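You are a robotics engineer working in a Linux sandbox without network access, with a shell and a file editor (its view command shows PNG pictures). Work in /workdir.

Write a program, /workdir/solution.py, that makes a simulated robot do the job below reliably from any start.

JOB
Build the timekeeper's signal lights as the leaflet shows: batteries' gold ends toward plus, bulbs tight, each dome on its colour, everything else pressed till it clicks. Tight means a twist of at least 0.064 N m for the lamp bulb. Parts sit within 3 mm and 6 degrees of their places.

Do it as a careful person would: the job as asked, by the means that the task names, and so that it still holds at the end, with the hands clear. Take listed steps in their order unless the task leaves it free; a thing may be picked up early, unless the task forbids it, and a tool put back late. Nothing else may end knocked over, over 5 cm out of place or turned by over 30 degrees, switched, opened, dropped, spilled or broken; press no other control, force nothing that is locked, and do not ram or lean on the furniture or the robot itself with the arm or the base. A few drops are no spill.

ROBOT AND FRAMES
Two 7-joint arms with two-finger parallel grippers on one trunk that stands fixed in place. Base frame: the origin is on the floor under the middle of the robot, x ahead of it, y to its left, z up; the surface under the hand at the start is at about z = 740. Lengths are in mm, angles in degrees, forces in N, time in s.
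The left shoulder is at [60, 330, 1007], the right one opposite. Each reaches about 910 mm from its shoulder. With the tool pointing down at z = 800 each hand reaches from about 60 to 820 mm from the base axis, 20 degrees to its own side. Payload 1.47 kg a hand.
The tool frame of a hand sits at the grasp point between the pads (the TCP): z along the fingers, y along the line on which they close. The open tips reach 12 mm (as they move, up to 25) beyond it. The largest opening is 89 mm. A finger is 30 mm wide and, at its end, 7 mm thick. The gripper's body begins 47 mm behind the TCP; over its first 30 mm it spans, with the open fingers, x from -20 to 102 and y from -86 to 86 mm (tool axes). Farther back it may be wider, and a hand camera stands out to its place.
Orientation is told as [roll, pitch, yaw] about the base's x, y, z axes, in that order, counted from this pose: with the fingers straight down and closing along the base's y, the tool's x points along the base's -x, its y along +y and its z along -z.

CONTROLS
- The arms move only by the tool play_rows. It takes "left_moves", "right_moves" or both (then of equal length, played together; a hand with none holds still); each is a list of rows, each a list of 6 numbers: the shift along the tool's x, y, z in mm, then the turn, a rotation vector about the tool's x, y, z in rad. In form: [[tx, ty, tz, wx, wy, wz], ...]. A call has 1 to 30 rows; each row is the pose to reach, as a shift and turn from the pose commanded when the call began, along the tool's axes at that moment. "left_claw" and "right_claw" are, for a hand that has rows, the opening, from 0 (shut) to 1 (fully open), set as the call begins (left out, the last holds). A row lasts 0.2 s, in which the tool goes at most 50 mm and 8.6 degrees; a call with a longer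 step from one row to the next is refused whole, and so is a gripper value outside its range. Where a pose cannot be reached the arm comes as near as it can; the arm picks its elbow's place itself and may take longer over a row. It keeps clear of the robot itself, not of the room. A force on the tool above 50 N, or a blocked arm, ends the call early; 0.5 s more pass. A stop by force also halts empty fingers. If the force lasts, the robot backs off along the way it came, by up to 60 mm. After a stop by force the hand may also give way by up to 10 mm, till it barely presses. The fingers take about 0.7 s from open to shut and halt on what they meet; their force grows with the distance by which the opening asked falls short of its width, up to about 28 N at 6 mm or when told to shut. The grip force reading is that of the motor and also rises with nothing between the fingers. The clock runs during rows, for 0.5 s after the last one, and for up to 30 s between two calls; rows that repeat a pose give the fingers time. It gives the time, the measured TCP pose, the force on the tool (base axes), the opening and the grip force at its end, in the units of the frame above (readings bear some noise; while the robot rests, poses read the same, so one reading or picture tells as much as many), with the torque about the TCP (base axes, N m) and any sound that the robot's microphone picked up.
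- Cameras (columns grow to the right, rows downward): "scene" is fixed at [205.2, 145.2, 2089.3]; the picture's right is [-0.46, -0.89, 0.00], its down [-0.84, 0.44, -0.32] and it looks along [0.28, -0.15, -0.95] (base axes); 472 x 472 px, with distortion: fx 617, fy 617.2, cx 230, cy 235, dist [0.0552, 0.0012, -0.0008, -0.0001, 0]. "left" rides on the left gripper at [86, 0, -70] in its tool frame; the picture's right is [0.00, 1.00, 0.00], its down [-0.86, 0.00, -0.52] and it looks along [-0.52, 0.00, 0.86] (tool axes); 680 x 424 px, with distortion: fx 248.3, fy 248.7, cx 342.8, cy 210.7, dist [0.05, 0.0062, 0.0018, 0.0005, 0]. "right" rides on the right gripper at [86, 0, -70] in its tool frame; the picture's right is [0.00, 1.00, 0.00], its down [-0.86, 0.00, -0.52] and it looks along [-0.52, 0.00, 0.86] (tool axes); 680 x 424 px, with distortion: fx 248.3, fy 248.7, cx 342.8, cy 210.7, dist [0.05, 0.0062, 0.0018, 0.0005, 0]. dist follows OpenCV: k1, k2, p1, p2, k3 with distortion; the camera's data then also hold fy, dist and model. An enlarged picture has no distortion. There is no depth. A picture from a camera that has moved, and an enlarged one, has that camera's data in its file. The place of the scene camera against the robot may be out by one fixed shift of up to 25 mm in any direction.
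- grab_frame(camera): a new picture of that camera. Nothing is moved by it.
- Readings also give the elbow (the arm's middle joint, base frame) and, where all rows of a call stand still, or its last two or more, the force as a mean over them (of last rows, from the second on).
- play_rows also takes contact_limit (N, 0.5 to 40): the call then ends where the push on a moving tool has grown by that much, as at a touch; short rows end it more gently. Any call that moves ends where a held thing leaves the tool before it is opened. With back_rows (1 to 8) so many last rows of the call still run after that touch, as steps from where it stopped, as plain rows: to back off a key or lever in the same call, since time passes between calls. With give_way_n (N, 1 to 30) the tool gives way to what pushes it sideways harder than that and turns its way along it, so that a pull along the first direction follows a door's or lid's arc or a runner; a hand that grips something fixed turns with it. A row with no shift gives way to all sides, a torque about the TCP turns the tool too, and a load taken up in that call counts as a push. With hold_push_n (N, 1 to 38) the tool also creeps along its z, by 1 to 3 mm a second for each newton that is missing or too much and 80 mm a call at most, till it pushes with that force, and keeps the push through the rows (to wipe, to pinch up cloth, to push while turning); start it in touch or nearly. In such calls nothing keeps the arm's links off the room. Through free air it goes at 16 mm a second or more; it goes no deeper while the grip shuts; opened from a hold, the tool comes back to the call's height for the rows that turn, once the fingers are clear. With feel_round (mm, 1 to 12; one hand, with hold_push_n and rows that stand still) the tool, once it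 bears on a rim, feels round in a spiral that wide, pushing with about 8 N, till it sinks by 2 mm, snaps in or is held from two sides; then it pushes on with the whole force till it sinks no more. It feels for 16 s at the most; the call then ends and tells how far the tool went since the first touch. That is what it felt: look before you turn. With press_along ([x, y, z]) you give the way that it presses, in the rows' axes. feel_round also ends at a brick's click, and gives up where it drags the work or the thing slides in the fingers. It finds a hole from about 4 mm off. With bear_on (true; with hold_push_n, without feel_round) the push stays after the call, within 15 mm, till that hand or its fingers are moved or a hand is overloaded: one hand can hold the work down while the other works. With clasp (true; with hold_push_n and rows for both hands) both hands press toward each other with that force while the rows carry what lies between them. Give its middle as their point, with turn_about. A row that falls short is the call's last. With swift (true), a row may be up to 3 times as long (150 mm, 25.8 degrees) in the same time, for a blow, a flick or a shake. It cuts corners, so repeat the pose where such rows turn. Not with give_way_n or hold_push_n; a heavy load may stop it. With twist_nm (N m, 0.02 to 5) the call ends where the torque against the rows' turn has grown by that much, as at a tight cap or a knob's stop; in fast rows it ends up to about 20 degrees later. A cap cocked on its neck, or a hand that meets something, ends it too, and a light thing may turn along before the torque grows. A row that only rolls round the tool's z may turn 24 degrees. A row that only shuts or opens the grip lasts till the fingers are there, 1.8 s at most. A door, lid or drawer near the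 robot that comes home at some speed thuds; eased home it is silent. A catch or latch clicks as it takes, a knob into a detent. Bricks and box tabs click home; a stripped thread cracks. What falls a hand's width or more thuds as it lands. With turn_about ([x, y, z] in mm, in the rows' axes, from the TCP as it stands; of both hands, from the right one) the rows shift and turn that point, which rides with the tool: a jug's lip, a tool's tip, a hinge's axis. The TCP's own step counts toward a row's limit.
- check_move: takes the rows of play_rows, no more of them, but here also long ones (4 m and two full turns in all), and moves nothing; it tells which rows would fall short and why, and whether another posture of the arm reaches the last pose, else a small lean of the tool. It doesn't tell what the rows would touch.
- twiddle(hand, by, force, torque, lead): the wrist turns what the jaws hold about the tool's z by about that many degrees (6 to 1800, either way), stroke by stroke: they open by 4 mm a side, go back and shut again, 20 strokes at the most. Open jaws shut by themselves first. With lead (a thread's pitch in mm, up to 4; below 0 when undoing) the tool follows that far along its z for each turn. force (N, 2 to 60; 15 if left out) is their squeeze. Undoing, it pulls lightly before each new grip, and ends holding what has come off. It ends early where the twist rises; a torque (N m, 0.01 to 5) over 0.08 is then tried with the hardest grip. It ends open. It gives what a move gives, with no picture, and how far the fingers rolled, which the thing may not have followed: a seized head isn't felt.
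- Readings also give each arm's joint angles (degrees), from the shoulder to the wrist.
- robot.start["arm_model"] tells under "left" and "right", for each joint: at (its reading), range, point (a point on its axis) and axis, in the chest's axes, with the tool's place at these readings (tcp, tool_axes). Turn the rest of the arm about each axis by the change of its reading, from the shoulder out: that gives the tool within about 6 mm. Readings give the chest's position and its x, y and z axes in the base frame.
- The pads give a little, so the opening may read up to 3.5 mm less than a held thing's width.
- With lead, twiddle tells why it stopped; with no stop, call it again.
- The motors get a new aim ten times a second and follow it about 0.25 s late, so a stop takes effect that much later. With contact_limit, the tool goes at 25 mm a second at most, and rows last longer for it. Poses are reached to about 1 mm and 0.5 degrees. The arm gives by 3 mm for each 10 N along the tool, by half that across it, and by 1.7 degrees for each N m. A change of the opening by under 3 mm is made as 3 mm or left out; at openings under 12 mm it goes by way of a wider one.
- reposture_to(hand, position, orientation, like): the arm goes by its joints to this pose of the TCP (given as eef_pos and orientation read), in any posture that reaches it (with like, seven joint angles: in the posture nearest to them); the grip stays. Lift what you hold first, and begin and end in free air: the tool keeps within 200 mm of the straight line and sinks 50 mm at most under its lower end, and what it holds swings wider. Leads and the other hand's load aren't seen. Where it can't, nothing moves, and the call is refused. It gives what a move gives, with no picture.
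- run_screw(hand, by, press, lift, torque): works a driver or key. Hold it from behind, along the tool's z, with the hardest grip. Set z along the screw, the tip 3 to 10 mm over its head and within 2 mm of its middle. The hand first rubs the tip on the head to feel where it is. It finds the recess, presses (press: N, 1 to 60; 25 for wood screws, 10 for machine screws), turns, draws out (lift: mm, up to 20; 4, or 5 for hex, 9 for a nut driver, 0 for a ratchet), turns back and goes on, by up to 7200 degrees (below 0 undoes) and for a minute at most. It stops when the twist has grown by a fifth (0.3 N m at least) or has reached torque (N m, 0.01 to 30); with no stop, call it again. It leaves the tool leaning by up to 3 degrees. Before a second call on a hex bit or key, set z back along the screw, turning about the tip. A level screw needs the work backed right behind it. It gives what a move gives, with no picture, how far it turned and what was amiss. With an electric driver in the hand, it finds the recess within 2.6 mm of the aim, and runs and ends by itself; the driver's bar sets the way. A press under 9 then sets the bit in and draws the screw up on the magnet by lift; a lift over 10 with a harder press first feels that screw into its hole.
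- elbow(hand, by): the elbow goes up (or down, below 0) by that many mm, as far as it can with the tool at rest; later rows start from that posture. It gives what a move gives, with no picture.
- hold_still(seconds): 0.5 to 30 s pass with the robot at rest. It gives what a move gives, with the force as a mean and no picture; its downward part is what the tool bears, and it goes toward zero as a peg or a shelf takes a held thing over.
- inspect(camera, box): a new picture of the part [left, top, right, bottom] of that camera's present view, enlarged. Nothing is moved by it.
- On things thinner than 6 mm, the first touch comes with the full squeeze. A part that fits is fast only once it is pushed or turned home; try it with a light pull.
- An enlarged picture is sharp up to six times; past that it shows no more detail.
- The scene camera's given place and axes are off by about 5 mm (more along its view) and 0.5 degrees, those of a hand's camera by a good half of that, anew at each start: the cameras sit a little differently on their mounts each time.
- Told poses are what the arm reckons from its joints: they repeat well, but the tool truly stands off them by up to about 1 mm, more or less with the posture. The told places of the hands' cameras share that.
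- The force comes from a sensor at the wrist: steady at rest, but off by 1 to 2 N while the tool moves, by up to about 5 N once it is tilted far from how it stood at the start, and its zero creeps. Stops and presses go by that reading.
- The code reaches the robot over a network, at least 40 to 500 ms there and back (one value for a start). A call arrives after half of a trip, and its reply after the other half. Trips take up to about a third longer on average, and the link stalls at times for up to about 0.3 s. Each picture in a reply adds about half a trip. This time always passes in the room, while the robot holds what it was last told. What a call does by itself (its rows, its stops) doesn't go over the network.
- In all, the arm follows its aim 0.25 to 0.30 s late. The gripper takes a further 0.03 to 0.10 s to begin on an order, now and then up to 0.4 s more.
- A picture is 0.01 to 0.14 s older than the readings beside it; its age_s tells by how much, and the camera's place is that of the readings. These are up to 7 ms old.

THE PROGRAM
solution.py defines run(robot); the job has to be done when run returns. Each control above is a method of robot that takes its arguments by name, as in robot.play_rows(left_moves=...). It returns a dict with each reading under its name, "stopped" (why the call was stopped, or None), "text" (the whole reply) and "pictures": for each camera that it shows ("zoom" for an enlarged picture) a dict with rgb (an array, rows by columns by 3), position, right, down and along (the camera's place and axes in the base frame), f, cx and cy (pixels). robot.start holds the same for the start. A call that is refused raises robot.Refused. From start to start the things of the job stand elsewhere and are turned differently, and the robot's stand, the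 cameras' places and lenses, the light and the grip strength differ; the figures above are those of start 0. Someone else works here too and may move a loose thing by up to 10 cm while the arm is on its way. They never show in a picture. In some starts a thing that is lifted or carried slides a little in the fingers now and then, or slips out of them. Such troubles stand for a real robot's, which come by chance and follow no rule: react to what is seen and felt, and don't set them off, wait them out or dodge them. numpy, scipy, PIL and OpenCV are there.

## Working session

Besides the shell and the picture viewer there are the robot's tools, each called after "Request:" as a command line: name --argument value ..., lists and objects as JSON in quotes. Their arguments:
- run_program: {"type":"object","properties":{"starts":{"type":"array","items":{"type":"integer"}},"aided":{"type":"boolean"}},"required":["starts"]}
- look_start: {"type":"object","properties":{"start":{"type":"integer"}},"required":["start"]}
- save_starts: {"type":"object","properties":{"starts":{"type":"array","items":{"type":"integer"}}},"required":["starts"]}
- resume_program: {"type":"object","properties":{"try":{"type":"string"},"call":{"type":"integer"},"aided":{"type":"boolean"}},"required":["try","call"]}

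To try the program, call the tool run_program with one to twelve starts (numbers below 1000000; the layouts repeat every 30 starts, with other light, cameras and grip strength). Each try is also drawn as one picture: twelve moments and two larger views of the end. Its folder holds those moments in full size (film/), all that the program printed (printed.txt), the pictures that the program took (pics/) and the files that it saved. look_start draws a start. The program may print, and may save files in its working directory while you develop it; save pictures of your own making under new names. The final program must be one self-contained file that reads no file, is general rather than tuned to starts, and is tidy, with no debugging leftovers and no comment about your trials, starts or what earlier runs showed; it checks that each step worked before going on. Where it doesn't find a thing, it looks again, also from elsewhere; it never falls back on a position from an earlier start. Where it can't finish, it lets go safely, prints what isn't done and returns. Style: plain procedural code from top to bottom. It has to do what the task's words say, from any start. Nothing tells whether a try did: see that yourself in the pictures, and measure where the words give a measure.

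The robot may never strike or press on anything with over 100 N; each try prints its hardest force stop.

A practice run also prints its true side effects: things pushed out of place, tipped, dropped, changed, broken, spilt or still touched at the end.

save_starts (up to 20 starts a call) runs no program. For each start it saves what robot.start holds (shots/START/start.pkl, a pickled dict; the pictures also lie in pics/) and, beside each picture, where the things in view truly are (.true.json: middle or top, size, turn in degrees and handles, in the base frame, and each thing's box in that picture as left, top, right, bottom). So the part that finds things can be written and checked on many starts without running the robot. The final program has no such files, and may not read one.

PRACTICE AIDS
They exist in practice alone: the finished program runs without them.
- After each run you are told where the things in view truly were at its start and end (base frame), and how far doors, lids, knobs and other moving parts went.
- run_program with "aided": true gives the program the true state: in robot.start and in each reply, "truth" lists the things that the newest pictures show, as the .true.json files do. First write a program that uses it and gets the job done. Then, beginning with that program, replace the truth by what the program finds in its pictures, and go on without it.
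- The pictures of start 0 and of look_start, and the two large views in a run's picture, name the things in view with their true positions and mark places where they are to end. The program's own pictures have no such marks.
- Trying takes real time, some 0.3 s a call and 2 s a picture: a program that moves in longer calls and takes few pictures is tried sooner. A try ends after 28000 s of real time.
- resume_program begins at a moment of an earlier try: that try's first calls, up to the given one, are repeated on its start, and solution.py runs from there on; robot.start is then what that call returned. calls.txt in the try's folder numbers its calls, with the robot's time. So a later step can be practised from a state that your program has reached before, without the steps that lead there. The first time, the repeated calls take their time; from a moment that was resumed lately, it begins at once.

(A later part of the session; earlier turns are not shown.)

```bash
cd /workdir; cat src/40_camera.py src/50_outline.py src/60_case.py
```

```text
# ---------------------------------------------------------------- cameras

SLANTS = (0, 12, -12, 24, 36, -24)


def corrected(view, correction):
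    """The view with its camera shifted and turned on its mount (mm and degrees, in the tool's axes)."""
    axes = view["tool"][1]
    spin = Rotation.from_rotvec(axes @ np.radians(correction[3:])).as_matrix()
    return dict(view, pose=(view["told"][0] + axes @ correction[:3], spin @ view["told"][1]))


def project(view, points):
    seen = (np.asarray(points, float) - view["pose"][0]) @ view["pose"][1]
    return seen[..., :2] / np.maximum(seen[..., 2:], 1) * view["f"] + view["centre"]


def on_level(view, pixels, height):
    """Where the rays through these pixels meet a level plane."""
    flat = (np.asarray(pixels, float) - view["centre"]) / view["f"]
    rays = np.concatenate([flat, np.ones_like(flat[..., :1])], -1) @ view["pose"][1].T
    return view["pose"][0] + rays * (height - view["pose"][0][2]) / np.minimum(rays[..., 2:], -1e-3)


def as_view(hand, picture):
    told = np.array(picture["position"], float), np.array([picture[k] for k in ("right", "down", "along")], float).T
    view = dict(hand=hand, rgb=np.asarray(picture["rgb"], np.uint8), told=told, tool=tool_pose(hand),
                opening=reading[hand + "_opening"], f=picture["f"], centre=np.array([picture["cx"], picture["cy"]]))
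    return corrected(view, mount[hand])


def enlarged(hand, box):
    return as_view(hand, call("inspect", camera=hand, box=[int(x) for x in box])["pictures"]["zoom"])


def picture_of(hand, points, margin):
    """An enlarged picture that takes in these points and a margin round them."""
    lens = link["lens"][hand]
    pitch = math.radians(CAMERA_PITCH)
    axes = np.array([[0, 1, 0], [-math.cos(pitch), 0, -math.sin(pitch)], [-math.sin(pitch), 0, math.cos(pitch)]]).T
    view = dict(pose=compose(tool_pose(hand), (CAMERA_AT, axes)), f=lens["f"], centre=np.r_[lens["cx"], lens["cy"]])
    points = np.reshape(points, (-1, 3))
    pixels = project(view, points)
    size = np.array(lens["rgb"].shape[1::-1], float)
    spread = np.ptp(pixels, axis=0) + 2 * margin * view["f"] / np.linalg.norm(points.mean(0) - view["pose"][0])
    half = size / 2 * np.clip((spread / size).max(), 0.2, 1)
    middle = np.clip((pixels.min(0) + pixels.max(0)) / 2, half, size - half)
    return enlarged(hand, np.r_[middle - half, middle + half])


def viewing_pose(target, axes, distance):
    """Where a tool with these axes has the target in the clear upper part of its picture."""
    sight = math.radians(CAMERA_PITCH - 12)
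    return target - axes @ (CAMERA_AT + distance * np.array([-math.sin(sight), 0, math.cos(sight)])), axes


def go_to_view(target, hands=HANDS, distance=200.0, headings=range(0, 360, 30), slants=SLANTS, part=None):
    """Brings a hand's camera above a place, with a free line of sight. Tells which hand."""
    trials = [(heading, slant, distance + more) for heading in headings for slant in slants for more in (0, 40, 90)]
    poses = [viewing_pose(target, tilted(heading, CAMERA_PITCH - 12 + slant), far) for heading, slant, far in trials]
    p, R = (np.array(x) for x in zip(*poses))
    sight = unit(p + R @ CAMERA_AT - target)[:, None] * np.arange(30, 160, 15)[:, None] + target
    hidden = np.maximum(22 - distance_to(sight, obstacles(part)).min(1), 0)
    wanted = np.array([abs(slant) * 0.7 + (far - distance) * 0.15 for _, slant, far in trials]) + hidden * 2
    if part and "hollow" in KINDS[part["kind"]]:
        wanted += 100 * np.maximum(0.5 - np.abs(unit(sight[:, 0] - target) @ part["pose"][1][:, 2]), 0)
    costs = []
    for hand in hands:
        joints, cost = inverse(hand, p, R)
        cost[clearance(p, R, riding_points(hand), obstacles()) < 18] = np.inf
        costs.append(cost + wanted + 0.04 * np.abs(joints - reading[hand + "_joint angles"]).sum(1)
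                     + 12 * (link.get("working") not in (None, hand)))
    which, best = np.unravel_index(np.argmin(costs), np.shape(costs))
    if not np.isfinite(costs[which][best]):
        raise Setback("no place to look from")
    travel(hands[which], poses[best])
    return hands[which]


def begin(robot):
    link.update(robot=robot, lens=robot.start["pictures"], working=None, goal=None)
    reading.update({name: value for name, value in robot.start.items() if name.startswith(HANDS)})
    for hand in HANDS:
        read_arm(hand, robot.start)
        aim[hand] = tool_pose(hand)
        mount[hand], balance[hand] = np.zeros(6), np.ones(3, np.float32)


# ---------------------------------------------------------------- colours and outlines

TABLE_GREEN = (0.795, 1.0, 0.88)
MIRRORED_EDGE = 0.15    # A loose reflector mirrors the table, so edges of any colour count for more.


def ramp(values, low, high):
    return np.clip((values - low) / (high - low), 0, 1)


def balance_colours(views):
    """Finds each camera's colour cast from the green of the table."""
    for hand in HANDS:
        pixels = np.vstack([view["rgb"][::4, ::4].reshape(-1, 3) for view in views if view["hand"] == hand]) + 1.0
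        ratios = pixels / pixels[:, 1:2]
        greens = ratios[ratios[:, 0] * ratios[:, 2] < 0.87]
        if len(greens) > len(ratios) / 5:
            gains = TABLE_GREEN / np.median(greens, 0)
            balance[hand] = np.float32(gains / gains.prod() ** (1 / 3))


def likeness(view, colour):
    """Per pixel, from 0 to 1, how much it looks like that colour."""
    if "tones" not in view:
        gains = balance[view["hand"]]
        rgb = cv2.GaussianBlur(np.minimum(view["rgb"] * gains, 255 * gains.min()), (0, 0), 0.8)
        r, g, b = np.log(rgb + 12).transpose(2, 0, 1)
        view["tones"] = dict(redness=r - g, blueness=b - g, light=(r + g + b) / 3)
    tones = view["tones"]
    if colour not in tones:
        red, blue, light = tones["redness"], tones["blueness"], tones["light"]
        rules = {
            "green": lambda: ramp(-red, 0.36, 0.56),
            "red": lambda: ramp(red, 0.12, 0.35) * ramp(red + 1.2 * blue, 0.08, 0.28),
            "amber": lambda: ramp(-red - blue, 0.12, 0.3) * ramp(red, -0.12, 0) * ramp(-blue, 0.2, 0.36),
            "red and gold": lambda: np.maximum(likeness(view, "red"), likeness(view, "amber")),
            "grey": lambda: ramp(red + blue, -0.26, -0.1) * ramp(-np.abs(red - blue), -0.3, -0.16),
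            "white": lambda: likeness(view, "grey") * ramp(light, 4.2, 4.9),
            "metal": lambda: ramp(red + blue, -0.34, -0.06) * ramp(red - blue, -0.3, -0.1),
            "blue": lambda: ramp(blue - red, 0.2, 0.3) * ramp(blue, 0.04, 0.12),
            "wood": lambda: ramp(red, 0.08, 0.16) * ramp(-blue, 0.04, 0.12) * ramp(-np.abs(red + blue), -0.26, -0.18),
            "table": lambda: ramp(-red - blue, 0.12, 0.2) * ramp(-np.abs(red + 0.24), -0.22, -0.15),
            "shade": lambda: ramp(-light, -5.6, -3.6),
            "none": lambda: 0 * light,
            "ring": lambda: ramp(np.maximum(red, 0) - blue, -0.1, 0.3),
        }
        tones[colour] = rules[colour]()
    return tones[colour]


def sample(image, pixels):
    """The image's values at these pixels, and zero outside it."""
    pixels = np.asarray(pixels, np.float32)
    grid = pixels.reshape(len(pixels), -1, 2)
    values = cv2.remap(image, grid, None, cv2.INTER_LINEAR, borderMode=cv2.BORDER_CONSTANT, borderValue=0)
    return values.reshape(pixels.shape[:-1] + image.shape[2:])


def silhouette(view, pose, pieces):
    mask = np.zeros(view["rgb"].shape[:2], np.float32)
    for piece in pieces:
        corners = np.clip(project(view, place(pose, piece)), -5000, 5000)
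        cv2.fillConvexPoly(mask, cv2.convexHull(np.round(corners).astype(np.int32)), 1)
    return mask


def unhidden(view):
    """1 where the picture shows the room, 0 where it shows the fingers or ends."""
    if "unhidden" not in view:
        mask = 1 - silhouette(view, view["tool"], hand_pieces(view["opening"])[:4])
        view["unhidden"] = cv2.erode(mask, np.ones((7, 7)), borderType=cv2.BORDER_CONSTANT, borderValue=0)
    return view["unhidden"]


def outline(view, pose, pieces, count=90):
    """Points of a body (in its own frame) that make up its outline, with their outward normals in the picture."""
    hulls, found = [], []
    for piece in pieces:
        pixels = project(view, place(pose, piece))
        order = cv2.convexHull(pixels.astype(np.float32), returnPoints=False)[:, 0]
        sides = pixels[np.roll(order, -1)] - pixels[order]
        hulls.append((piece[order], pixels[order], unit(sides[:, ::-1] * [1, -1]), np.linalg.norm(sides, axis=1)))
    spacing = sum(hull[3].sum() for hull in hulls) / count
    for hull in hulls:
        corners, _, normals, lengths = hull
        run = np.r_[0, np.cumsum(lengths)]
        at = np.arange(spacing / 2, run[-1], spacing)
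        side = np.searchsorted(run, at) - 1
        share = ((at - run[side]) / lengths[side])[:, None]
        points = corners[side] * (1 - share) + corners[(side + 1) % len(corners)] * share
        pixels, free = project(view, place(pose, points)), np.ones(len(at), bool)
        for other in hulls:
            if other is not hull:
                free &= np.sum((pixels[:, None] - other[1]) * other[2], 2).max(1) > 1
        found.append((points[free], normals[side][free]))
    return [np.vstack(x) for x in zip(*found)]


def find_edges(view, pose, pieces, colour, reach, any_edge=0.04, count=90):
    """Looks across a body's outline, that many mm each way, for the edge where its colour ends.

    An edge at which that colour does not end counts by the share any_edge.
    Gives the outline's points that can be seen, their normals, the pixels of the edges,
    the edges' weights from 0 to 1, and the picture's mm per pixel.
    """
    points, normals = outline(view, pose, pieces, count)
    pixels = project(view, place(pose, points))
    scale = (place(pose, points.mean(0)) - view["pose"][0]) @ view["pose"][1][:, 2] / view["f"]
    seen = sample(unhidden(view), pixels) > 0.99
    points, normals, pixels = points[seen], normals[seen], pixels[seen]
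    if not len(points) or scale <= 0:
        return points[:0], normals[:0], pixels[:0], np.zeros(0), 1.0
    wing = max(4, int(2.4 / scale))
    last = max(3, int(2 * reach / scale))
    offsets = np.arange(-last - wing, last + wing + 1) / 2
    lines = pixels[:, None] + offsets[:, None] * normals[:, None]
    if "smooth" not in view:
        view["smooth"] = cv2.GaussianBlur(view["rgb"].astype(np.float32), (0, 0), 0.8)
    rgb, like = sample(view["smooth"], lines), sample(likeness(view, colour), lines)
    at = np.arange(wing, wing + 2 * last + 1)
    sums = np.cumsum(like, 1)
    step = (sums[:, at - 1] - sums[:, at - wing] - sums[:, at + wing] + sums[:, at + 1]) / (wing - 1)
    sharp = np.linalg.norm(rgb[:, at + 2] - rgb[:, at - 2], axis=2)
    strength = (np.clip(step, 0, 1) + any_edge) * sharp * sample(unhidden(view), lines[:, at + wing])
    best = np.argmax(np.sqrt(strength) * (1 - 0.4 * (offsets[at] * 2 / last) ** 2), 1)
    near = (np.abs(at - wing - best[:, None]) <= 3) * strength ** 2 + 1e-9
    shift = (near * offsets[at]).sum(1) / near.sum(1)
    weights = ramp(strength[np.arange(len(best)), best], 0.6, 4)
    return points, normals, pixels + normals * shift[:, None], weights, scale


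def nudged(pose, change, axes):
    """A pose shifted along and turned about these axes, by three lengths and three angles."""
    return pose[0] + axes @ change[:3], Rotation.from_rotvec(axes @ np.radians(change[3:])).as_matrix() @ pose[1]


def fit_outline(views, pose, pieces, colour, freedom, reaches=(6, 4, 2.5, 1.5, 1.2), axes=np.eye(3), any_edge=0.04):
    """Moves a body, by about its freedom in six ways, till its outline lies on the edges in the pictures.

    Gives its pose, the share of the visible outline that lies on edges, and the share that is visible.
    """
    change, freedom = np.zeros(6), np.array(freedom, float)
    for reach in reaches:
        now = nudged(pose, change, axes)
        rows, misses, weights = [], [], []
        for view in views:
            points, normals, edges, weight, scale = find_edges(view, now, pieces, colour, reach, any_edge)
            along = [np.sum((edges - project(view, place(nudged(pose, change + step, axes), points))) * normals, 1)
                     for step in np.vstack([np.zeros(6), np.eye(6) * 0.1])]
            misses.append(along[0] * scale)
            rows.append((along[0] - along[1:]).T * scale * 10)
            weights.append(weight)
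        J, miss, weight = np.vstack(rows), np.concatenate(misses), np.concatenate(weights)
        if len(miss) < 8:
            return pose, 0.0, 0.0
        step = np.zeros(6)
        for _ in range(4):
            trust = 2 * weight / (1 + ((miss - J @ step) / (reach * 0.3)) ** 2) ** 2
            step = np.linalg.solve(J.T @ (J * trust[:, None]) + np.diag(freedom ** -2),
                                   J.T @ (trust * miss) - change * freedom ** -2)
        change += step
    on_edge = weight * ramp(-np.abs(miss - J @ step), -0.6 - scale * 0.8, -0.3 - scale * 0.4)
    whole = sum(len(outline(view, now, pieces)[0]) for view in views)
    return nudged(pose, change, axes), on_edge.mean(), len(miss) / whole


def facing(view, pose):
    """From 1, where a body's top faces the camera, to -1, where its underside does."""
    return unit(view["pose"][0] - pose[0]) @ pose[1][:, 2]


def outlines_of(kind, view, pose):
    """A part shows by its whole body or, where its walls take on the table's colour, by one face."""
    body, toward = KINDS[kind]["body"], unit(view["pose"][0] - pose[0]) @ pose[1]
    axis = np.abs(pose[1][2]).argmax() if kind == "cover" else 2
    if kind not in ("cover", "reflector") or abs(toward[axis]) < 0.4:
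        return [body]
    face = [body[0][body[0][:, axis] * np.sign(toward[axis]) > KINDS[kind]["half"][axis] - 0.5]]
    return [face] if kind == "reflector" and abs(toward[2] * pose[1][2, 2]) > 0.7 else [body, face]


def fit_part(views, part, pose, freedom, **options):
    """Fits a part by whichever of its outlines shows best."""
    if part["kind"] == "reflector" and not part["seat"]:
        options.setdefault("any_edge", MIRRORED_EDGE)
    return max((fit_outline(views, pose, pieces, part["colour"], freedom, **options)
                for pieces in outlines_of(part["kind"], views[-1], pose)), key=lambda fit: fit[1])


# ---------------------------------------------------------------- finding the case

RINGS = [lathe((DECK, 31.7)) + [x, y, 0] for x, y in SOCKETS.values()]
CHART = np.stack(np.meshgrid(np.arange(150.0, 1050, 2), np.arange(-700.0, 700, 2), indexing="ij"), -1)


def charted(view, image, height):
    """A picture's values on a level plane over the table, in cells of 2 mm."""
    pixels = project(view, np.dstack([CHART, np.full(CHART.shape[:2], height)]))
    return sample(image * unhidden(view), pixels)


def ring_kernel(inner, outer):
    radius = np.hypot(*np.mgrid[-40:41:2, -40:41:2])
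    band = ((radius >= inner) & (radius <= outer)).astype(np.float32)
    return band / band.sum()


def find_case(views):
    """The case's rough pose, from where its three coloured rings line up; None if they do nowhere."""
    kernel = ring_kernel(27.5, 32) - ring_kernel(13, 24) * 0.7 - ring_kernel(35, 39) * 0.7
    scores = {colour: np.max([cv2.filter2D(charted(view, likeness(view, colour), DECK), -1, kernel)
                              for view in views], 0) for colour in SOCKETS}
    best = 0.6, None
    for yaw in range(0, 360, 2):
        axes, total = turn(UP, yaw), 0
        for colour, (x, y) in SOCKETS.items():
            shift = np.round(axes[:2, :2] @ [x, y] / 2).astype(int)
            total = total + np.roll(scores[colour], -shift, (0, 1))
        if total.max() > best[0]:
            best = total.max(), (np.r_[CHART[np.unravel_index(total.argmax(), total.shape)], 0], axes)
    return best[1]


def fit_case(views, pose, reaches=(4, 2.5, 1.5, 1.2)):
    return fit_outline(views, pose, RINGS, "ring", (20, 20, 0.01, 0.001, 0.001, 5), reaches)


def calibrate(views):
    """Corrects the places of the hands' cameras so that all these views agree on the rings."""
    sightings = []
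    for view in views:
        pose = fit_outline([view], world["case"], RINGS, "ring", (20, 20, 5, 0.001, 0.001, 5), (9, 6, 4, 2.5, 1.5))[0]
        sightings.append((view,) + find_edges(view, pose, RINGS, "ring", 1.2, count=150))

    def unpack(x):
        return nudged(world["case"], np.r_[x[:2], 0, 0, 0, x[2]], np.eye(3)), dict(zip(HANDS, x[4:16].reshape(2, 6)))

    def misses(x):
        case, mounts = unpack(x)
        rows = [x[4:16] / np.tile([3, 3, 3, 0.35, 0.35, 0.35], 2), x[3:4] / 0.3, x[16:] / 0.3]
        for (view, points, normals, edges, weights, scale), slack in zip(sightings, x[16:].reshape(-1, 3)):
            pixels = project(corrected(view, mounts[view["hand"]]), place(case, points) + slack)
            miss = np.sum((edges - pixels) * normals, 1) * scale - x[3]
            rows.append(weights * np.arctan(miss / 1.5) * 4)
        return np.concatenate(rows)

    fit = least_squares(misses, np.zeros(16 + 3 * len(views)), loss="soft_l1", f_scale=2)
    world["case"], mounts = unpack(fit.x)
    mount.update(mounts)
    return fit
```

```bash
cd /workdir; cat src/70_find.py src/80_plan.py
```

```text
# ---------------------------------------------------------------- finding the parts

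ON_TABLE = (20, 20, 0.3, 0.3, 0.3, 20)
PROPPED = (20, 20, 4, 6, 6, 20)


def resting(spot, heading, rest, level=TABLE):
    """The pose of a part that rests with its top leaning toward a heading."""
    return np.r_[spot[:2], level + rest[2]], turn(UP, heading) @ turn([0, 1, 0], rest[0]) @ turn(UP, rest[1])


def headings_of(kind, rest, step):
    """The headings that make a difference to a resting part."""
    return range(0, 360 if rest[0] % 180 else 180 if kind == "cover" else 1, step)


def is_over_case(spot, margin=0.0):
    return bool((np.abs(place(invert(world["case"]), spot)[:2]) < np.array([130, 78]) + margin).all())


def is_at_socket(spot):
    return np.linalg.norm(place(invert(world["case"]), spot)[:2] - list(SOCKETS.values()), axis=1).min() < 15


def end_for_end(pose):
    return pose[0], pose[1] @ turn([1, 0, 0], 180)


def near_rim(view, pose):
    """A reflector's rim on the camera's side; that of its underside is a little narrower."""
    return [lathe((8, 20.5) if facing(view, pose) > 0 else (-8, 19.5))]


def fit_rim(view, pose):
    return fit_outline([view], pose, near_rim(view, pose), "metal", ON_TABLE, (2.5, 1.5, 1.2))


def hollow_shows(view, kind, pose):
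    """The share of the hollow's edge that the picture shows where it would be with that pose."""
    colour, any_edge = ("none", 0.09) if kind == "reflector" else ("shade", 0.0)
    _, on_edge, seen = fit_outline([view], pose, [KINDS[kind]["hollow"]], colour, (0.6,) * 6, (1.3, 1.1),
                                   any_edge=any_edge)
    return on_edge if seen > 0.6 else np.nan


def is_reversed(view, kind, pose):
    """Whether the picture shows that a part's ends are the other way round."""
    toward = facing(view, pose)
    if kind == "battery":
        golden = likeness(view, "amber") - likeness(view, "red")
        top, bottom = (sample(golden, project(view, place(pose, lathe((end * 17, 9), (end * 20, 9))))).mean()
                       for end in (1, -1))
        return top * (toward > -0.8) < bottom * (toward < 0.8)
    if kind == "reflector" and abs(toward) > 0.975:
        return fit_rim(view, end_for_end(pose))[1] > fit_rim(view, pose)[1] + 0.2
    if "hollow" not in KINDS[kind] or abs(toward) < 0.35:
        return False
    return hollow_shows(view, kind, end_for_end(pose)) > 0.42 if toward > 0 else hollow_shows(view, kind, pose) < 0.22


def blobs_of(view, colour):
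    """The patches of that colour, with their glints and holes filled, whole and parted at their necks.

    Gives for each its mask, and a mask of where the picture can speak against a part that makes the patch.
    """
    pale, per_mm = colour in ("white", "grey"), view["f"] / (view["pose"][0][2] - TABLE)
    mask = likeness(view, colour) > (0.8 if pale else 0.5)
    if colour == "white":
        mask |= (likeness(view, "grey") > 0.35) & (likeness(view, "table") < 0.2)     # white in the shade
    mask = (mask * unhidden(view)).astype(np.uint8)
    glint = int((3 if pale else 6) * per_mm) | 1
    mask = cv2.morphologyEx(mask, cv2.MORPH_OPEN, np.ones((3, 3)))
    mask = cv2.morphologyEx(mask, cv2.MORPH_CLOSE, cv2.getStructuringElement(cv2.MORPH_ELLIPSE, (glint, glint)))
    for contour in cv2.findContours(mask, cv2.RETR_EXTERNAL, cv2.CHAIN_APPROX_SIMPLE)[0]:
        if cv2.contourArea(contour) < 150:
            continue
        blob = cv2.drawContours(np.zeros_like(mask), [contour], -1, 1, -1)
        yield blob.astype(np.float32), unhidden(view)
        depth = cv2.distanceTransform(blob, cv2.DIST_L2, 5) / per_mm
        owners = max((cv2.distanceTransformWithLabels((depth < neck).astype(np.uint8), cv2.DIST_L2, 5)[1]
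                      for neck in (10, 12.5, 15, 18)), key=np.max)
        for owner in range(1, owners.max() + 1) if owners.max() > 1 else ():
            yield (blob * (owners == owner)).astype(np.float32), unhidden(view) * (blob * (owners != owner) == 0)


def overlap(shape, blob):
    common = float(np.vdot(shape, blob))
    return common / (shape.sum() + blob.sum() - common)


def middle_of(mask):
    moments = cv2.moments(mask)
    return np.array([moments["m10"], moments["m01"]]) / max(moments["m00"], 1)


def body_points(kind, pose):
    return place(pose, np.vstack(KINDS[kind]["body"]))


def is_beside_something(kind, pose, margin=4):
    """Whether a part is so near to something else that it may be propped up by it."""
    others = [other for other in obstacles() if np.linalg.norm(other[0] - pose[0]) > 20]
    return distance_to(pose[0][None], others, 0)[0] < max(KINDS[kind]["half"]) + margin


def explain_blob(view, blob, telling, kind, colour, level):
    """The resting part that best accounts for a patch: its score and its pose."""
    def scored(pose, pieces, freedom):
        pose, on_edge, seen = fit_outline([view], pose, pieces, colour, freedom)
        return on_edge * overlap(silhouette(view, pose, pieces) * telling, blob) * ramp(seen, 0.4, 0.9), pose, pieces

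    best, middle = (0.0, None, None), middle_of(blob)
    for rest in KINDS[kind]["rests"] + KINDS[kind].get("propped", []):
        rough = resting(on_level(view, middle, level + rest[2]), 0, rest, level)
        if rest not in KINDS[kind]["rests"] and not is_beside_something(kind, rough, 20):
            continue
        for pieces in outlines_of(kind, view, rough):
            spot = on_level(view, middle, place(rough, np.vstack(pieces).mean(0))[2])
            if not 0.4 < silhouette(view, resting(spot, 0, rest, level), pieces).sum() / blob.sum() < 2.2:
                continue
            guesses = []
            for heading in headings_of(kind, rest, 12):
                p, R = resting(spot, heading, rest, level)
                p += spot - on_level(view, middle_of(silhouette(view, (p, R), pieces) * telling), spot[2])
                guesses.append((overlap(silhouette(view, (p, R), pieces) * telling, blob), heading, (p, R)))
            for share, _, pose in sorted(guesses, reverse=True)[:3]:
                if share > 0.5:
                    score, *fit = scored(pose, pieces, ON_TABLE)
                    score *= 1 if rest is KINDS[kind]["rests"][0] else 0.9
                    best = max(best, (score, *fit), key=lambda fit: fit[0])
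    score, pose, pieces = best
    if 0.1 < score < 0.6 and is_beside_something(kind, pose):
        better, propped, _ = scored(pose, pieces, PROPPED)
        if better > score + 0.15 and body_points(kind, propped)[:, 2].min() > TABLE - 3:
            score, pose = better - 0.15, propped
    return score, end_for_end(pose) if score >= 0.3 and is_reversed(view, kind, pose) else pose


def find_reflectors(view, level):
    """Reflectors mirror the table, so they are found by their round rims. Gives scores and poses."""
    likeness(view, "metal")
    tones, height = view["tones"], level + 16
    field, usable = 0, cv2.erode(charted(view, 1.0, height), np.ones((3, 3))) > 0.99
    for tone, enough in ((tones["light"], 0.05), (tones["redness"] + tones["blueness"], 0.03)):
        slope = np.gradient(charted(view, cv2.GaussianBlur(tone, (0, 0), view["f"] / 500), height))
        slope = slope[0] + 1j * slope[1]
        field = field + slope ** 2 / (np.abs(slope) ** 2 + enough ** 2) * usable / 2
    across, along = np.mgrid[-40:41:2, -40:41:2]
    kernel = ring_kernel(19, 22) * np.exp(2j * np.arctan2(along, across))
    score = cv2.filter2D(field.real, -1, kernel.real) + cv2.filter2D(field.imag, -1, kernel.imag)
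    found = []
    for cell in np.argwhere((score == cv2.dilate(score, np.ones((15, 15)))) & (score > 0.14)):
        upright = resting(CHART[tuple(cell)], 0, (0, 0, 8), level)
        pose, on_edge, seen = max(fit_rim(view, upright), fit_rim(view, end_for_end(upright)),
                                  key=lambda fit: fit[1] - 0.2 * (fit[0][1][2, 2] < 0))
        floor = project(view, pose[0] + lathe((-8, 2), (-8, 5), (-8, 8)))
        wall = project(view, pose[0] + lathe((2, 15), (5, 17)))
        painted = sum(sample(likeness(view, colour), pixels).mean()
                      for colour, pixels in (("red and gold", floor), ("wood", floor), ("green", wall), ("blue", wall)))
        found.append((on_edge * seen * ramp(-painted, -0.6, -0.2) * ramp(score[tuple(cell)], 0, 0.3), pose))
    return [fit for fit in found if fit[0] > 0.48]


def tipped_guesses(view, field, middle, level):
    """For every lean of a reflector: how well its edges can match a field of edges near a pixel, and its pose then."""
    body = KINDS["reflector"]["body"]
    per_mm = view["f"] / (view["pose"][0][2] - level - 20)
    shifts = lattice(range(-12, 13), range(-12, 13), [0])[:, :2] * per_mm
    for tilt in (10, 25, 38, 51, 64, 77, 90):
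        rest = tilt, 0, 20.5 * math.sin(math.radians(tilt)) + 8 * math.cos(math.radians(tilt))
        for heading in range(0, 360, 15 if tilt > 30 else 45):
            pose = resting(on_level(view, middle, level + rest[2]), heading, rest, level)
            outlines = [outline(view, pose, pieces, 32) for pieces in (body, near_rim(view, pose))]
            points, normals = map(np.vstack, zip(*outlines))
            doubled = (normals @ [1, 1j]) ** 2
            seen = sample(field, project(view, place(pose, points)) + shifts[:, None])
            match = seen[..., 0] @ doubled.real + seen[..., 1] @ doubled.imag
            yield match.max() / len(points), (on_level(view, middle + shifts[match.argmax()], pose[0][2]), pose[1])


def find_tipped_reflectors(view, level, flat_ones):
    """Reflectors that lean or stand on their rims, found near grey patches by their edges. Gives scores and poses."""
    body, found = KINDS["reflector"]["body"], []
    down, across = np.gradient(cv2.GaussianBlur(view["rgb"].astype(np.float32), (0, 0), 1), axis=(0, 1))
    field = np.dstack([(across ** 2 - down ** 2).sum(2), (2 * across * down).sum(2)])
    field /= (across ** 2 + down ** 2).sum(2, keepdims=True) + 9
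    field = cv2.GaussianBlur(field, (0, 0), 0.6 * view["f"] / (view["pose"][0][2] - level))
    for blob, _ in blobs_of(view, "grey"):
        spot = on_level(view, middle_of(blob), level + 16)
        if (any(score > 0.85 and np.linalg.norm(pose[0] - spot) < 25 for score, pose in flat_ones)
                or not 0.2 < blob.sum() / max(silhouette(view, (spot, np.eye(3)), body).sum(), 1) < 1.2):
            continue
        fits = []
        for _, pose in sorted(tipped_guesses(view, field, middle_of(blob), level), key=lambda guess: -guess[0])[:5]:
            pose, on_edge, seen = fit_outline([view], pose, body, "metal", (4, 4, 2, 3, 3, 5), (3, 2, 1.5, 1.2),
                                              any_edge=MIRRORED_EDGE)
            _, on_rim, _ = fit_outline([view], pose, near_rim(view, pose), "none", (0.5,) * 6, (1.3,), any_edge=0.2)
            within = np.vdot(silhouette(view, pose, body), blob) / blob.sum()
            fits.append((on_edge * on_rim * ramp(within, 0.7, 0.95) * ramp(seen, 0.4, 0.9), pose))
        score, pose = max(fits, key=lambda fit: fit[0])
        if abs(pose[1][2, 2]) < 0.95:
            found.append((score, end_for_end(pose) if is_reversed(view, "reflector", pose) else pose))
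    return found


def sight(view, sorts, level, tipped_too=True):
    """The parts of these kinds and colours that a picture shows resting at that level, each with a score."""
    found = []
    for kind, colour in sorts:
        if kind == "reflector":
            fits = find_reflectors(view, level)
            fits += find_tipped_reflectors(view, level, fits) if tipped_too else []
        else:
            fits = [explain_blob(view, *blob, kind, colour, level) for blob in blobs_of(view, colour)]
        for score, pose in fits:
            if score < 0.3 or is_over_case(pose[0]) != (level == DECK):
                continue
            if score < 0.65 and is_at_socket(pose[0]):      # An empty socket looks much like a part.
                continue
            shape = silhouette(view, pose, KINDS[kind]["body"])
            band = (cv2.dilate(shape, np.ones((15, 15))) - cv2.dilate(shape, np.ones((5, 5)))) * unhidden(view)
            ground = np.vdot(band, likeness(view, "table") + likeness(view, "wood")) / band.sum()
            if level == DECK or ground > 0.25:
                found.append(dict(kind=kind, colour=colour, pose=pose, score=score))
    return sorted(found, key=lambda part: -part["score"])


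def agreed(sightings):
    """Merges sightings from several pictures, the best supported first, one for each place."""
    for part in sightings:
        part["support"] = sum(other["score"] ** 2 for other in sightings
                              if (other["kind"], other["colour"]) == (part["kind"], part["colour"])
                              and np.linalg.norm(other["pose"][0] - part["pose"][0]) < 9)
    merged = []
    for part in sorted(sightings, key=lambda part: -part["support"] - part["score"]):
        if all(np.linalg.norm((other["pose"][0] - part["pose"][0])[:2]) > 24 for other in merged):
            merged.append(part)
    return merged


def patches(mask, close, clear):
    """Outlines in mm of the patches of a chart, with gaps and specks of these sizes taken out."""
    mask = cv2.morphologyEx(mask.astype(np.uint8), cv2.MORPH_CLOSE, np.ones((close // 2 | 1,) * 2))
    mask = cv2.morphologyEx(mask, cv2.MORPH_OPEN, np.ones((clear // 2 | 1,) * 2))
    return [CHART[contour[:, 0, 1], contour[:, 0, 0]].astype(np.float32)
            for contour in cv2.findContours(mask, cv2.RETR_EXTERNAL, cv2.CHAIN_APPROX_NONE)[0]]


def find_obstacles(views):
    """Charts the bare table and notes what else stands on it: wooden holders and cloth."""
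    def share(colour, height):
        return (sum(charted(view, likeness(view, colour), height) for view in views)
                / np.maximum(sum(charted(view, 1.0, height) for view in views), 0.5))

    def standing(patch, height):
        middle, size, angle = cv2.minAreaRect(patch)
        return block((np.r_[middle, TABLE + height / 2], turn(UP, angle)), np.r_[np.add(size, 4), height] / 2)

    world["bare"] = np.max([charted(view, likeness(view, "table"), TABLE) for view in views], 0) > 0.6
    world["blocks"] = []
    for patch in patches(share("wood", TABLE + 12) > 0.4, 16, 20):
        length = max(cv2.minAreaRect(patch)[1])
        if length < 220:
            world["blocks"].append(standing(patch, 20 if length > 145 else 10))
    for patch in patches(share("blue", TABLE + 20) > 0.4, 16, 50):
        if not is_over_case(np.r_[patch.mean(0), 0], 30) and abs(patch[:, 1].mean()) > 450:
            world["blocks"].append(standing(patch, 70))


def find_leaflet(views):
    """The leaflet leans on its stand behind the work, where a wide stretch of the table is hidden."""
    seen = np.max([charted(view, 1.0, TABLE) for view in views], 0)
    hidden = (seen > 0.9) & ~world["bare"] & (np.abs(CHART[..., 1]) < 540) & (CHART[..., 0] > 600)
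    known = case_blocks() + [piece for part in world["parts"] for piece in part_blocks(part)] + world["blocks"]
    hidden &= distance_to(np.dstack([CHART, np.full(hidden.shape, TABLE + 15)]), known) > 10
    sheets = [patch for patch in patches(hidden, 10, 30) if np.ptp(patch[:, 1]) > 200]
    if sheets:
        hull = cv2.convexHull(max(sheets, key=cv2.contourArea))
        corners = cv2.approxPolyDP(hull, 7, True)[:, 0]
        ends = np.stack([corners, np.roll(corners, -1, 0)], 1)
        start, end = ends[np.argmax(ends[:, 0, 1] - ends[:, 1, 1])]
        axes = turn(UP, heading_of(end - start) + 90) @ turn([0, 1, 0], 35)
        middle = np.r_[(start + end) / 2, TABLE] + axes @ [90, 0, 162]
        world["leaflet"] = [block((middle, axes), (94, np.linalg.norm(end - start) / 2 + 12, 166))]


# ---------------------------------------------------------------- planning grips

PITCHED = np.array([tilted(0, pitch) for pitch in range(-165, 181, 15)])
RELAY_COST = 45
HOVER = {"battery": 32, "cover": 42, "cap": 26, "reflector": 32, "bulb": 32, "dome": 70}    # clear over the seat


def width_of(part):
    return 2 * KINDS[part["kind"]]["half"][1]


def grip_openings(part):
    """The opening on the part, and the one at which the fingers come and go."""
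    return width_of(part), width_of(part) + 14


def rolls_of(part):
    """The turns about its own axis that leave a part looking the same."""
    return np.arange(0, 360, 180 if part["kind"] == "cover" else 15)


def ways_to_lay(part):
    """The ways of resting that are steady enough for putting a part down."""
    rests = KINDS[part["kind"]]["rests"]
    return rests[:1] if part["kind"] in ("battery", "bulb") else [rest for rest in rests if not rest[1]]


def way_off(R):
    """For tool axes: the steepest way up that does not sweep the open fingers across what lies between them."""
    return unit(UP - R[..., 1] * R[..., 2:, 1])


def room_for_hand(p, R, openings, blocks):
    """For rows of tool poses: the clearance beyond the least that the pads and the rest of the hand need."""
    spare = np.inf
    for opening in openings:
        pieces = hand_pieces(opening)
        spare = np.minimum(spare, clearance(p, R, np.vstack(pieces[:2]), blocks) - 2)
        spare = np.minimum(spare, clearance(p, R, np.vstack(pieces[2:]), blocks) - 7)
    return spare


def room_on_way(p, R, openings, blocks):
    """The same all along the way to and from these poses."""
    spare = room_for_hand(p, R, openings, blocks)
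    for height in (25, 50):
        rows = spare >= 0
        on_way = room_for_hand(p[rows] + way_off(R[rows]) * height, R[rows], [max(openings) + 6], blocks)
        spare[rows] = np.minimum(spare[rows], on_way + 3)
    return spare


def pose_costs(hand, p, R, spare, above=60):
    """What speaks against each tool pose: tight room, and a strained arm there or that far above."""
    costs = np.where(spare >= 0, np.maximum(6 - spare, 0) * 2, np.inf)
    for height in (0, above):
        rows = np.isfinite(costs)
        if rows.any():
            costs[rows] += inverse(hand, p[rows] + way_off(R[rows]) * height, R[rows])[1] / 2
    return costs


def grip_options(part, pose, lean_cost, above=60):
    """Tries every grip on a part that has this pose.

    A grip is a pitch of the tool against the part and a seat of the pads on it; a roll about the part's axis is free.
    Gives for each hand the least cost of each grip, and the tool's places and axes that have it.
    """
    kind = KINDS[part["kind"]]
    seats = [(over, shift, 3 * rank + abs(shift) * 0.7) for rank, over in enumerate(kind["over"])
             for shift in ((0, -7, 7) if rank else (0,))]
    offsets = np.array([[shift, 0, tip_length(width_of(part)) - over] for over, shift, _ in seats])
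    R = np.repeat((pose[1] @ turn(UP, rolls_of(part)) @ PITCHED[:, None])[:, None], len(seats), 1)
    p = place(pose, [0, 0, kind["grip"]]) - (R @ offsets[:, None, :, None])[..., 0]
    lean, bank = angle_between(R[..., 2], -UP), np.abs(angle_between(R[..., 1], UP) - 90)
    plain = lean * lean_cost + bank * 0.8 + np.array(seats)[:, 2:]
    rows = (lean < 66) & (bank < 33)
    spare = room_on_way(p[rows], R[rows], grip_openings(part), obstacles(part))
    options = {}
    for hand in HANDS:
        costs = np.full(rows.shape, np.inf)
        costs[rows] = plain[rows] + pose_costs(hand, p[rows], R[rows], spare, above)
        best = (*np.indices(rows.shape[:2]), costs.argmin(2))
        options[hand] = costs[best].ravel(), p[best].reshape(-1, 3), R[best].reshape(-1, 3, 3)
    return options


def best_transfer(takes, gives):
    """The cheapest hand and grip for two sets of options: the cost, the hand, and the tool's two poses."""
    plans = []
    for hand in gives:
        (take, *start), (give, *end) = takes[hand], gives[hand]
        grip = np.argmin(take + give)
        plans.append(dict(cost=take[grip] + give[grip], hand=hand, take=(start[0][grip], start[1][grip]),
                          give=(end[0][grip], end[1][grip])))
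    return min(plans, key=lambda plan: plan["cost"])


def strains(spots):
    """For each hand, how far these places lie outside its easy reach."""
    return [np.maximum(np.abs(np.linalg.norm((spots - arm[hand]["points"][0])[..., :2], axis=-1) - 500) - 110, 0)
            for hand in HANDS]


def free_spots(part):
    """Bare places for putting a part down, within easy reach of both hands or of one."""
    bare = cv2.distanceTransform(world["bare"].astype(np.uint8), cv2.DIST_L2, 5)[::5, ::5] * 2
    spots = np.dstack([CHART[::5, ::5], np.full(bare.shape, TABLE + 15)])
    room = np.minimum(bare, distance_to(spots, obstacles(part), 0)) - max(KINDS[part["kind"]]["half"])
    strain = strains(spots)
    chosen = []
    for cost in (strain[0] + strain[1], strain[0], strain[1]):
        cost = cost * 0.3 + np.maximum(75 - room, 0) + 0.02 * np.linalg.norm(spots - part["pose"][0], axis=2)
        cost[room < 12] = np.inf
        for spot in chosen:
            cost[np.linalg.norm(spots - spot, axis=2) < 100] = np.inf
        if np.isfinite(cost.min()):
            chosen.append(spots[np.unravel_index(cost.argmin(), cost.shape)])
    return chosen


def plan_relay(part, takes, gives):
    """Plans to lay a part down where and how it can best be taken to its seat."""
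    best = dict(cost=np.inf)
    for spot, rest in itertools.product(free_spots(part), ways_to_lay(part)):
        for heading in headings_of(part["kind"], rest, 45):
            pose = resting(spot, heading, rest)
            there = grip_options(part, pose, 0.3)
            plan = best_transfer(takes, there)
            plan["cost"] += RELAY_COST + min(best_transfer(there, gives)["cost"], 400 + rest[0])
            if plan["cost"] < best["cost"]:
                best = dict(plan, goal=pose, to_seat=False)
    return best


def plan_transfer(part, seat, relays=None):
    """Plans a part's way to its seat, or failing that to a better place on the table."""
    takes, gives = grip_options(part, part["pose"], 0.3), grip_options(part, seat, 0.5, HOVER[part["kind"]] + 30)
    plan = dict(best_transfer(takes, gives), goal=seat, to_seat=True)
    if distance_to(body_points(part["kind"], part["pose"]), obstacles(part), 0).min() < -3.5:
        plan["cost"] += 4 * RELAY_COST      # It must be propped up in a way that the picture did not tell.
    if relays is not None and plan["cost"] > (RELAY_COST + 45) * (1 + relays):
        plan = min(plan, plan_relay(part, takes, gives), key=lambda plan: plan["cost"])
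    return plan


def plan_from_above(point, beyond, openings, part, most_lean, headings=range(0, 360, 15)):
    """A hand and a tool pose, as upright as the reach allows, with a point on a part that far beyond the TCP."""
    plans = []
    for hand in HANDS:
        outward = unit((point - arm[hand]["points"][0]) * [1, 1, 0])
        trials = list(itertools.product(np.linspace(0, most_lean, 6), headings))
        R = np.array([turn(np.cross(outward, UP), lean) @ tilted(heading, 0) for lean, heading in trials])
        p = point - R[:, :, 2] * beyond
        costs = pose_costs(hand, p, R, room_on_way(p, R, openings, obstacles(part)))
        costs += np.array(trials)[:, 0] * 40 / most_lean + 8 * (hand != link["working"])
        costs += 0.03 * angle_between(R[:, :, 0], aim[hand][1][:, 0])
        plans.append((costs.min(), hand, (p[costs.argmin()], R[costs.argmin()])))
    cost, hand, pose = min(plans, key=lambda plan: plan[:2])
    if not np.isfinite(cost):
        raise Setback("no hand can reach the %s from above" % part["kind"])
    return hand, pose


def seat_pose(kind, spot):
    """Where a part sits in the end; a battery has its gold end toward the plus signs."""
    return compose(world["case"], (np.array(spot, float), turn([0, 1, 0], 90 if kind == "battery" else 0)))
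```

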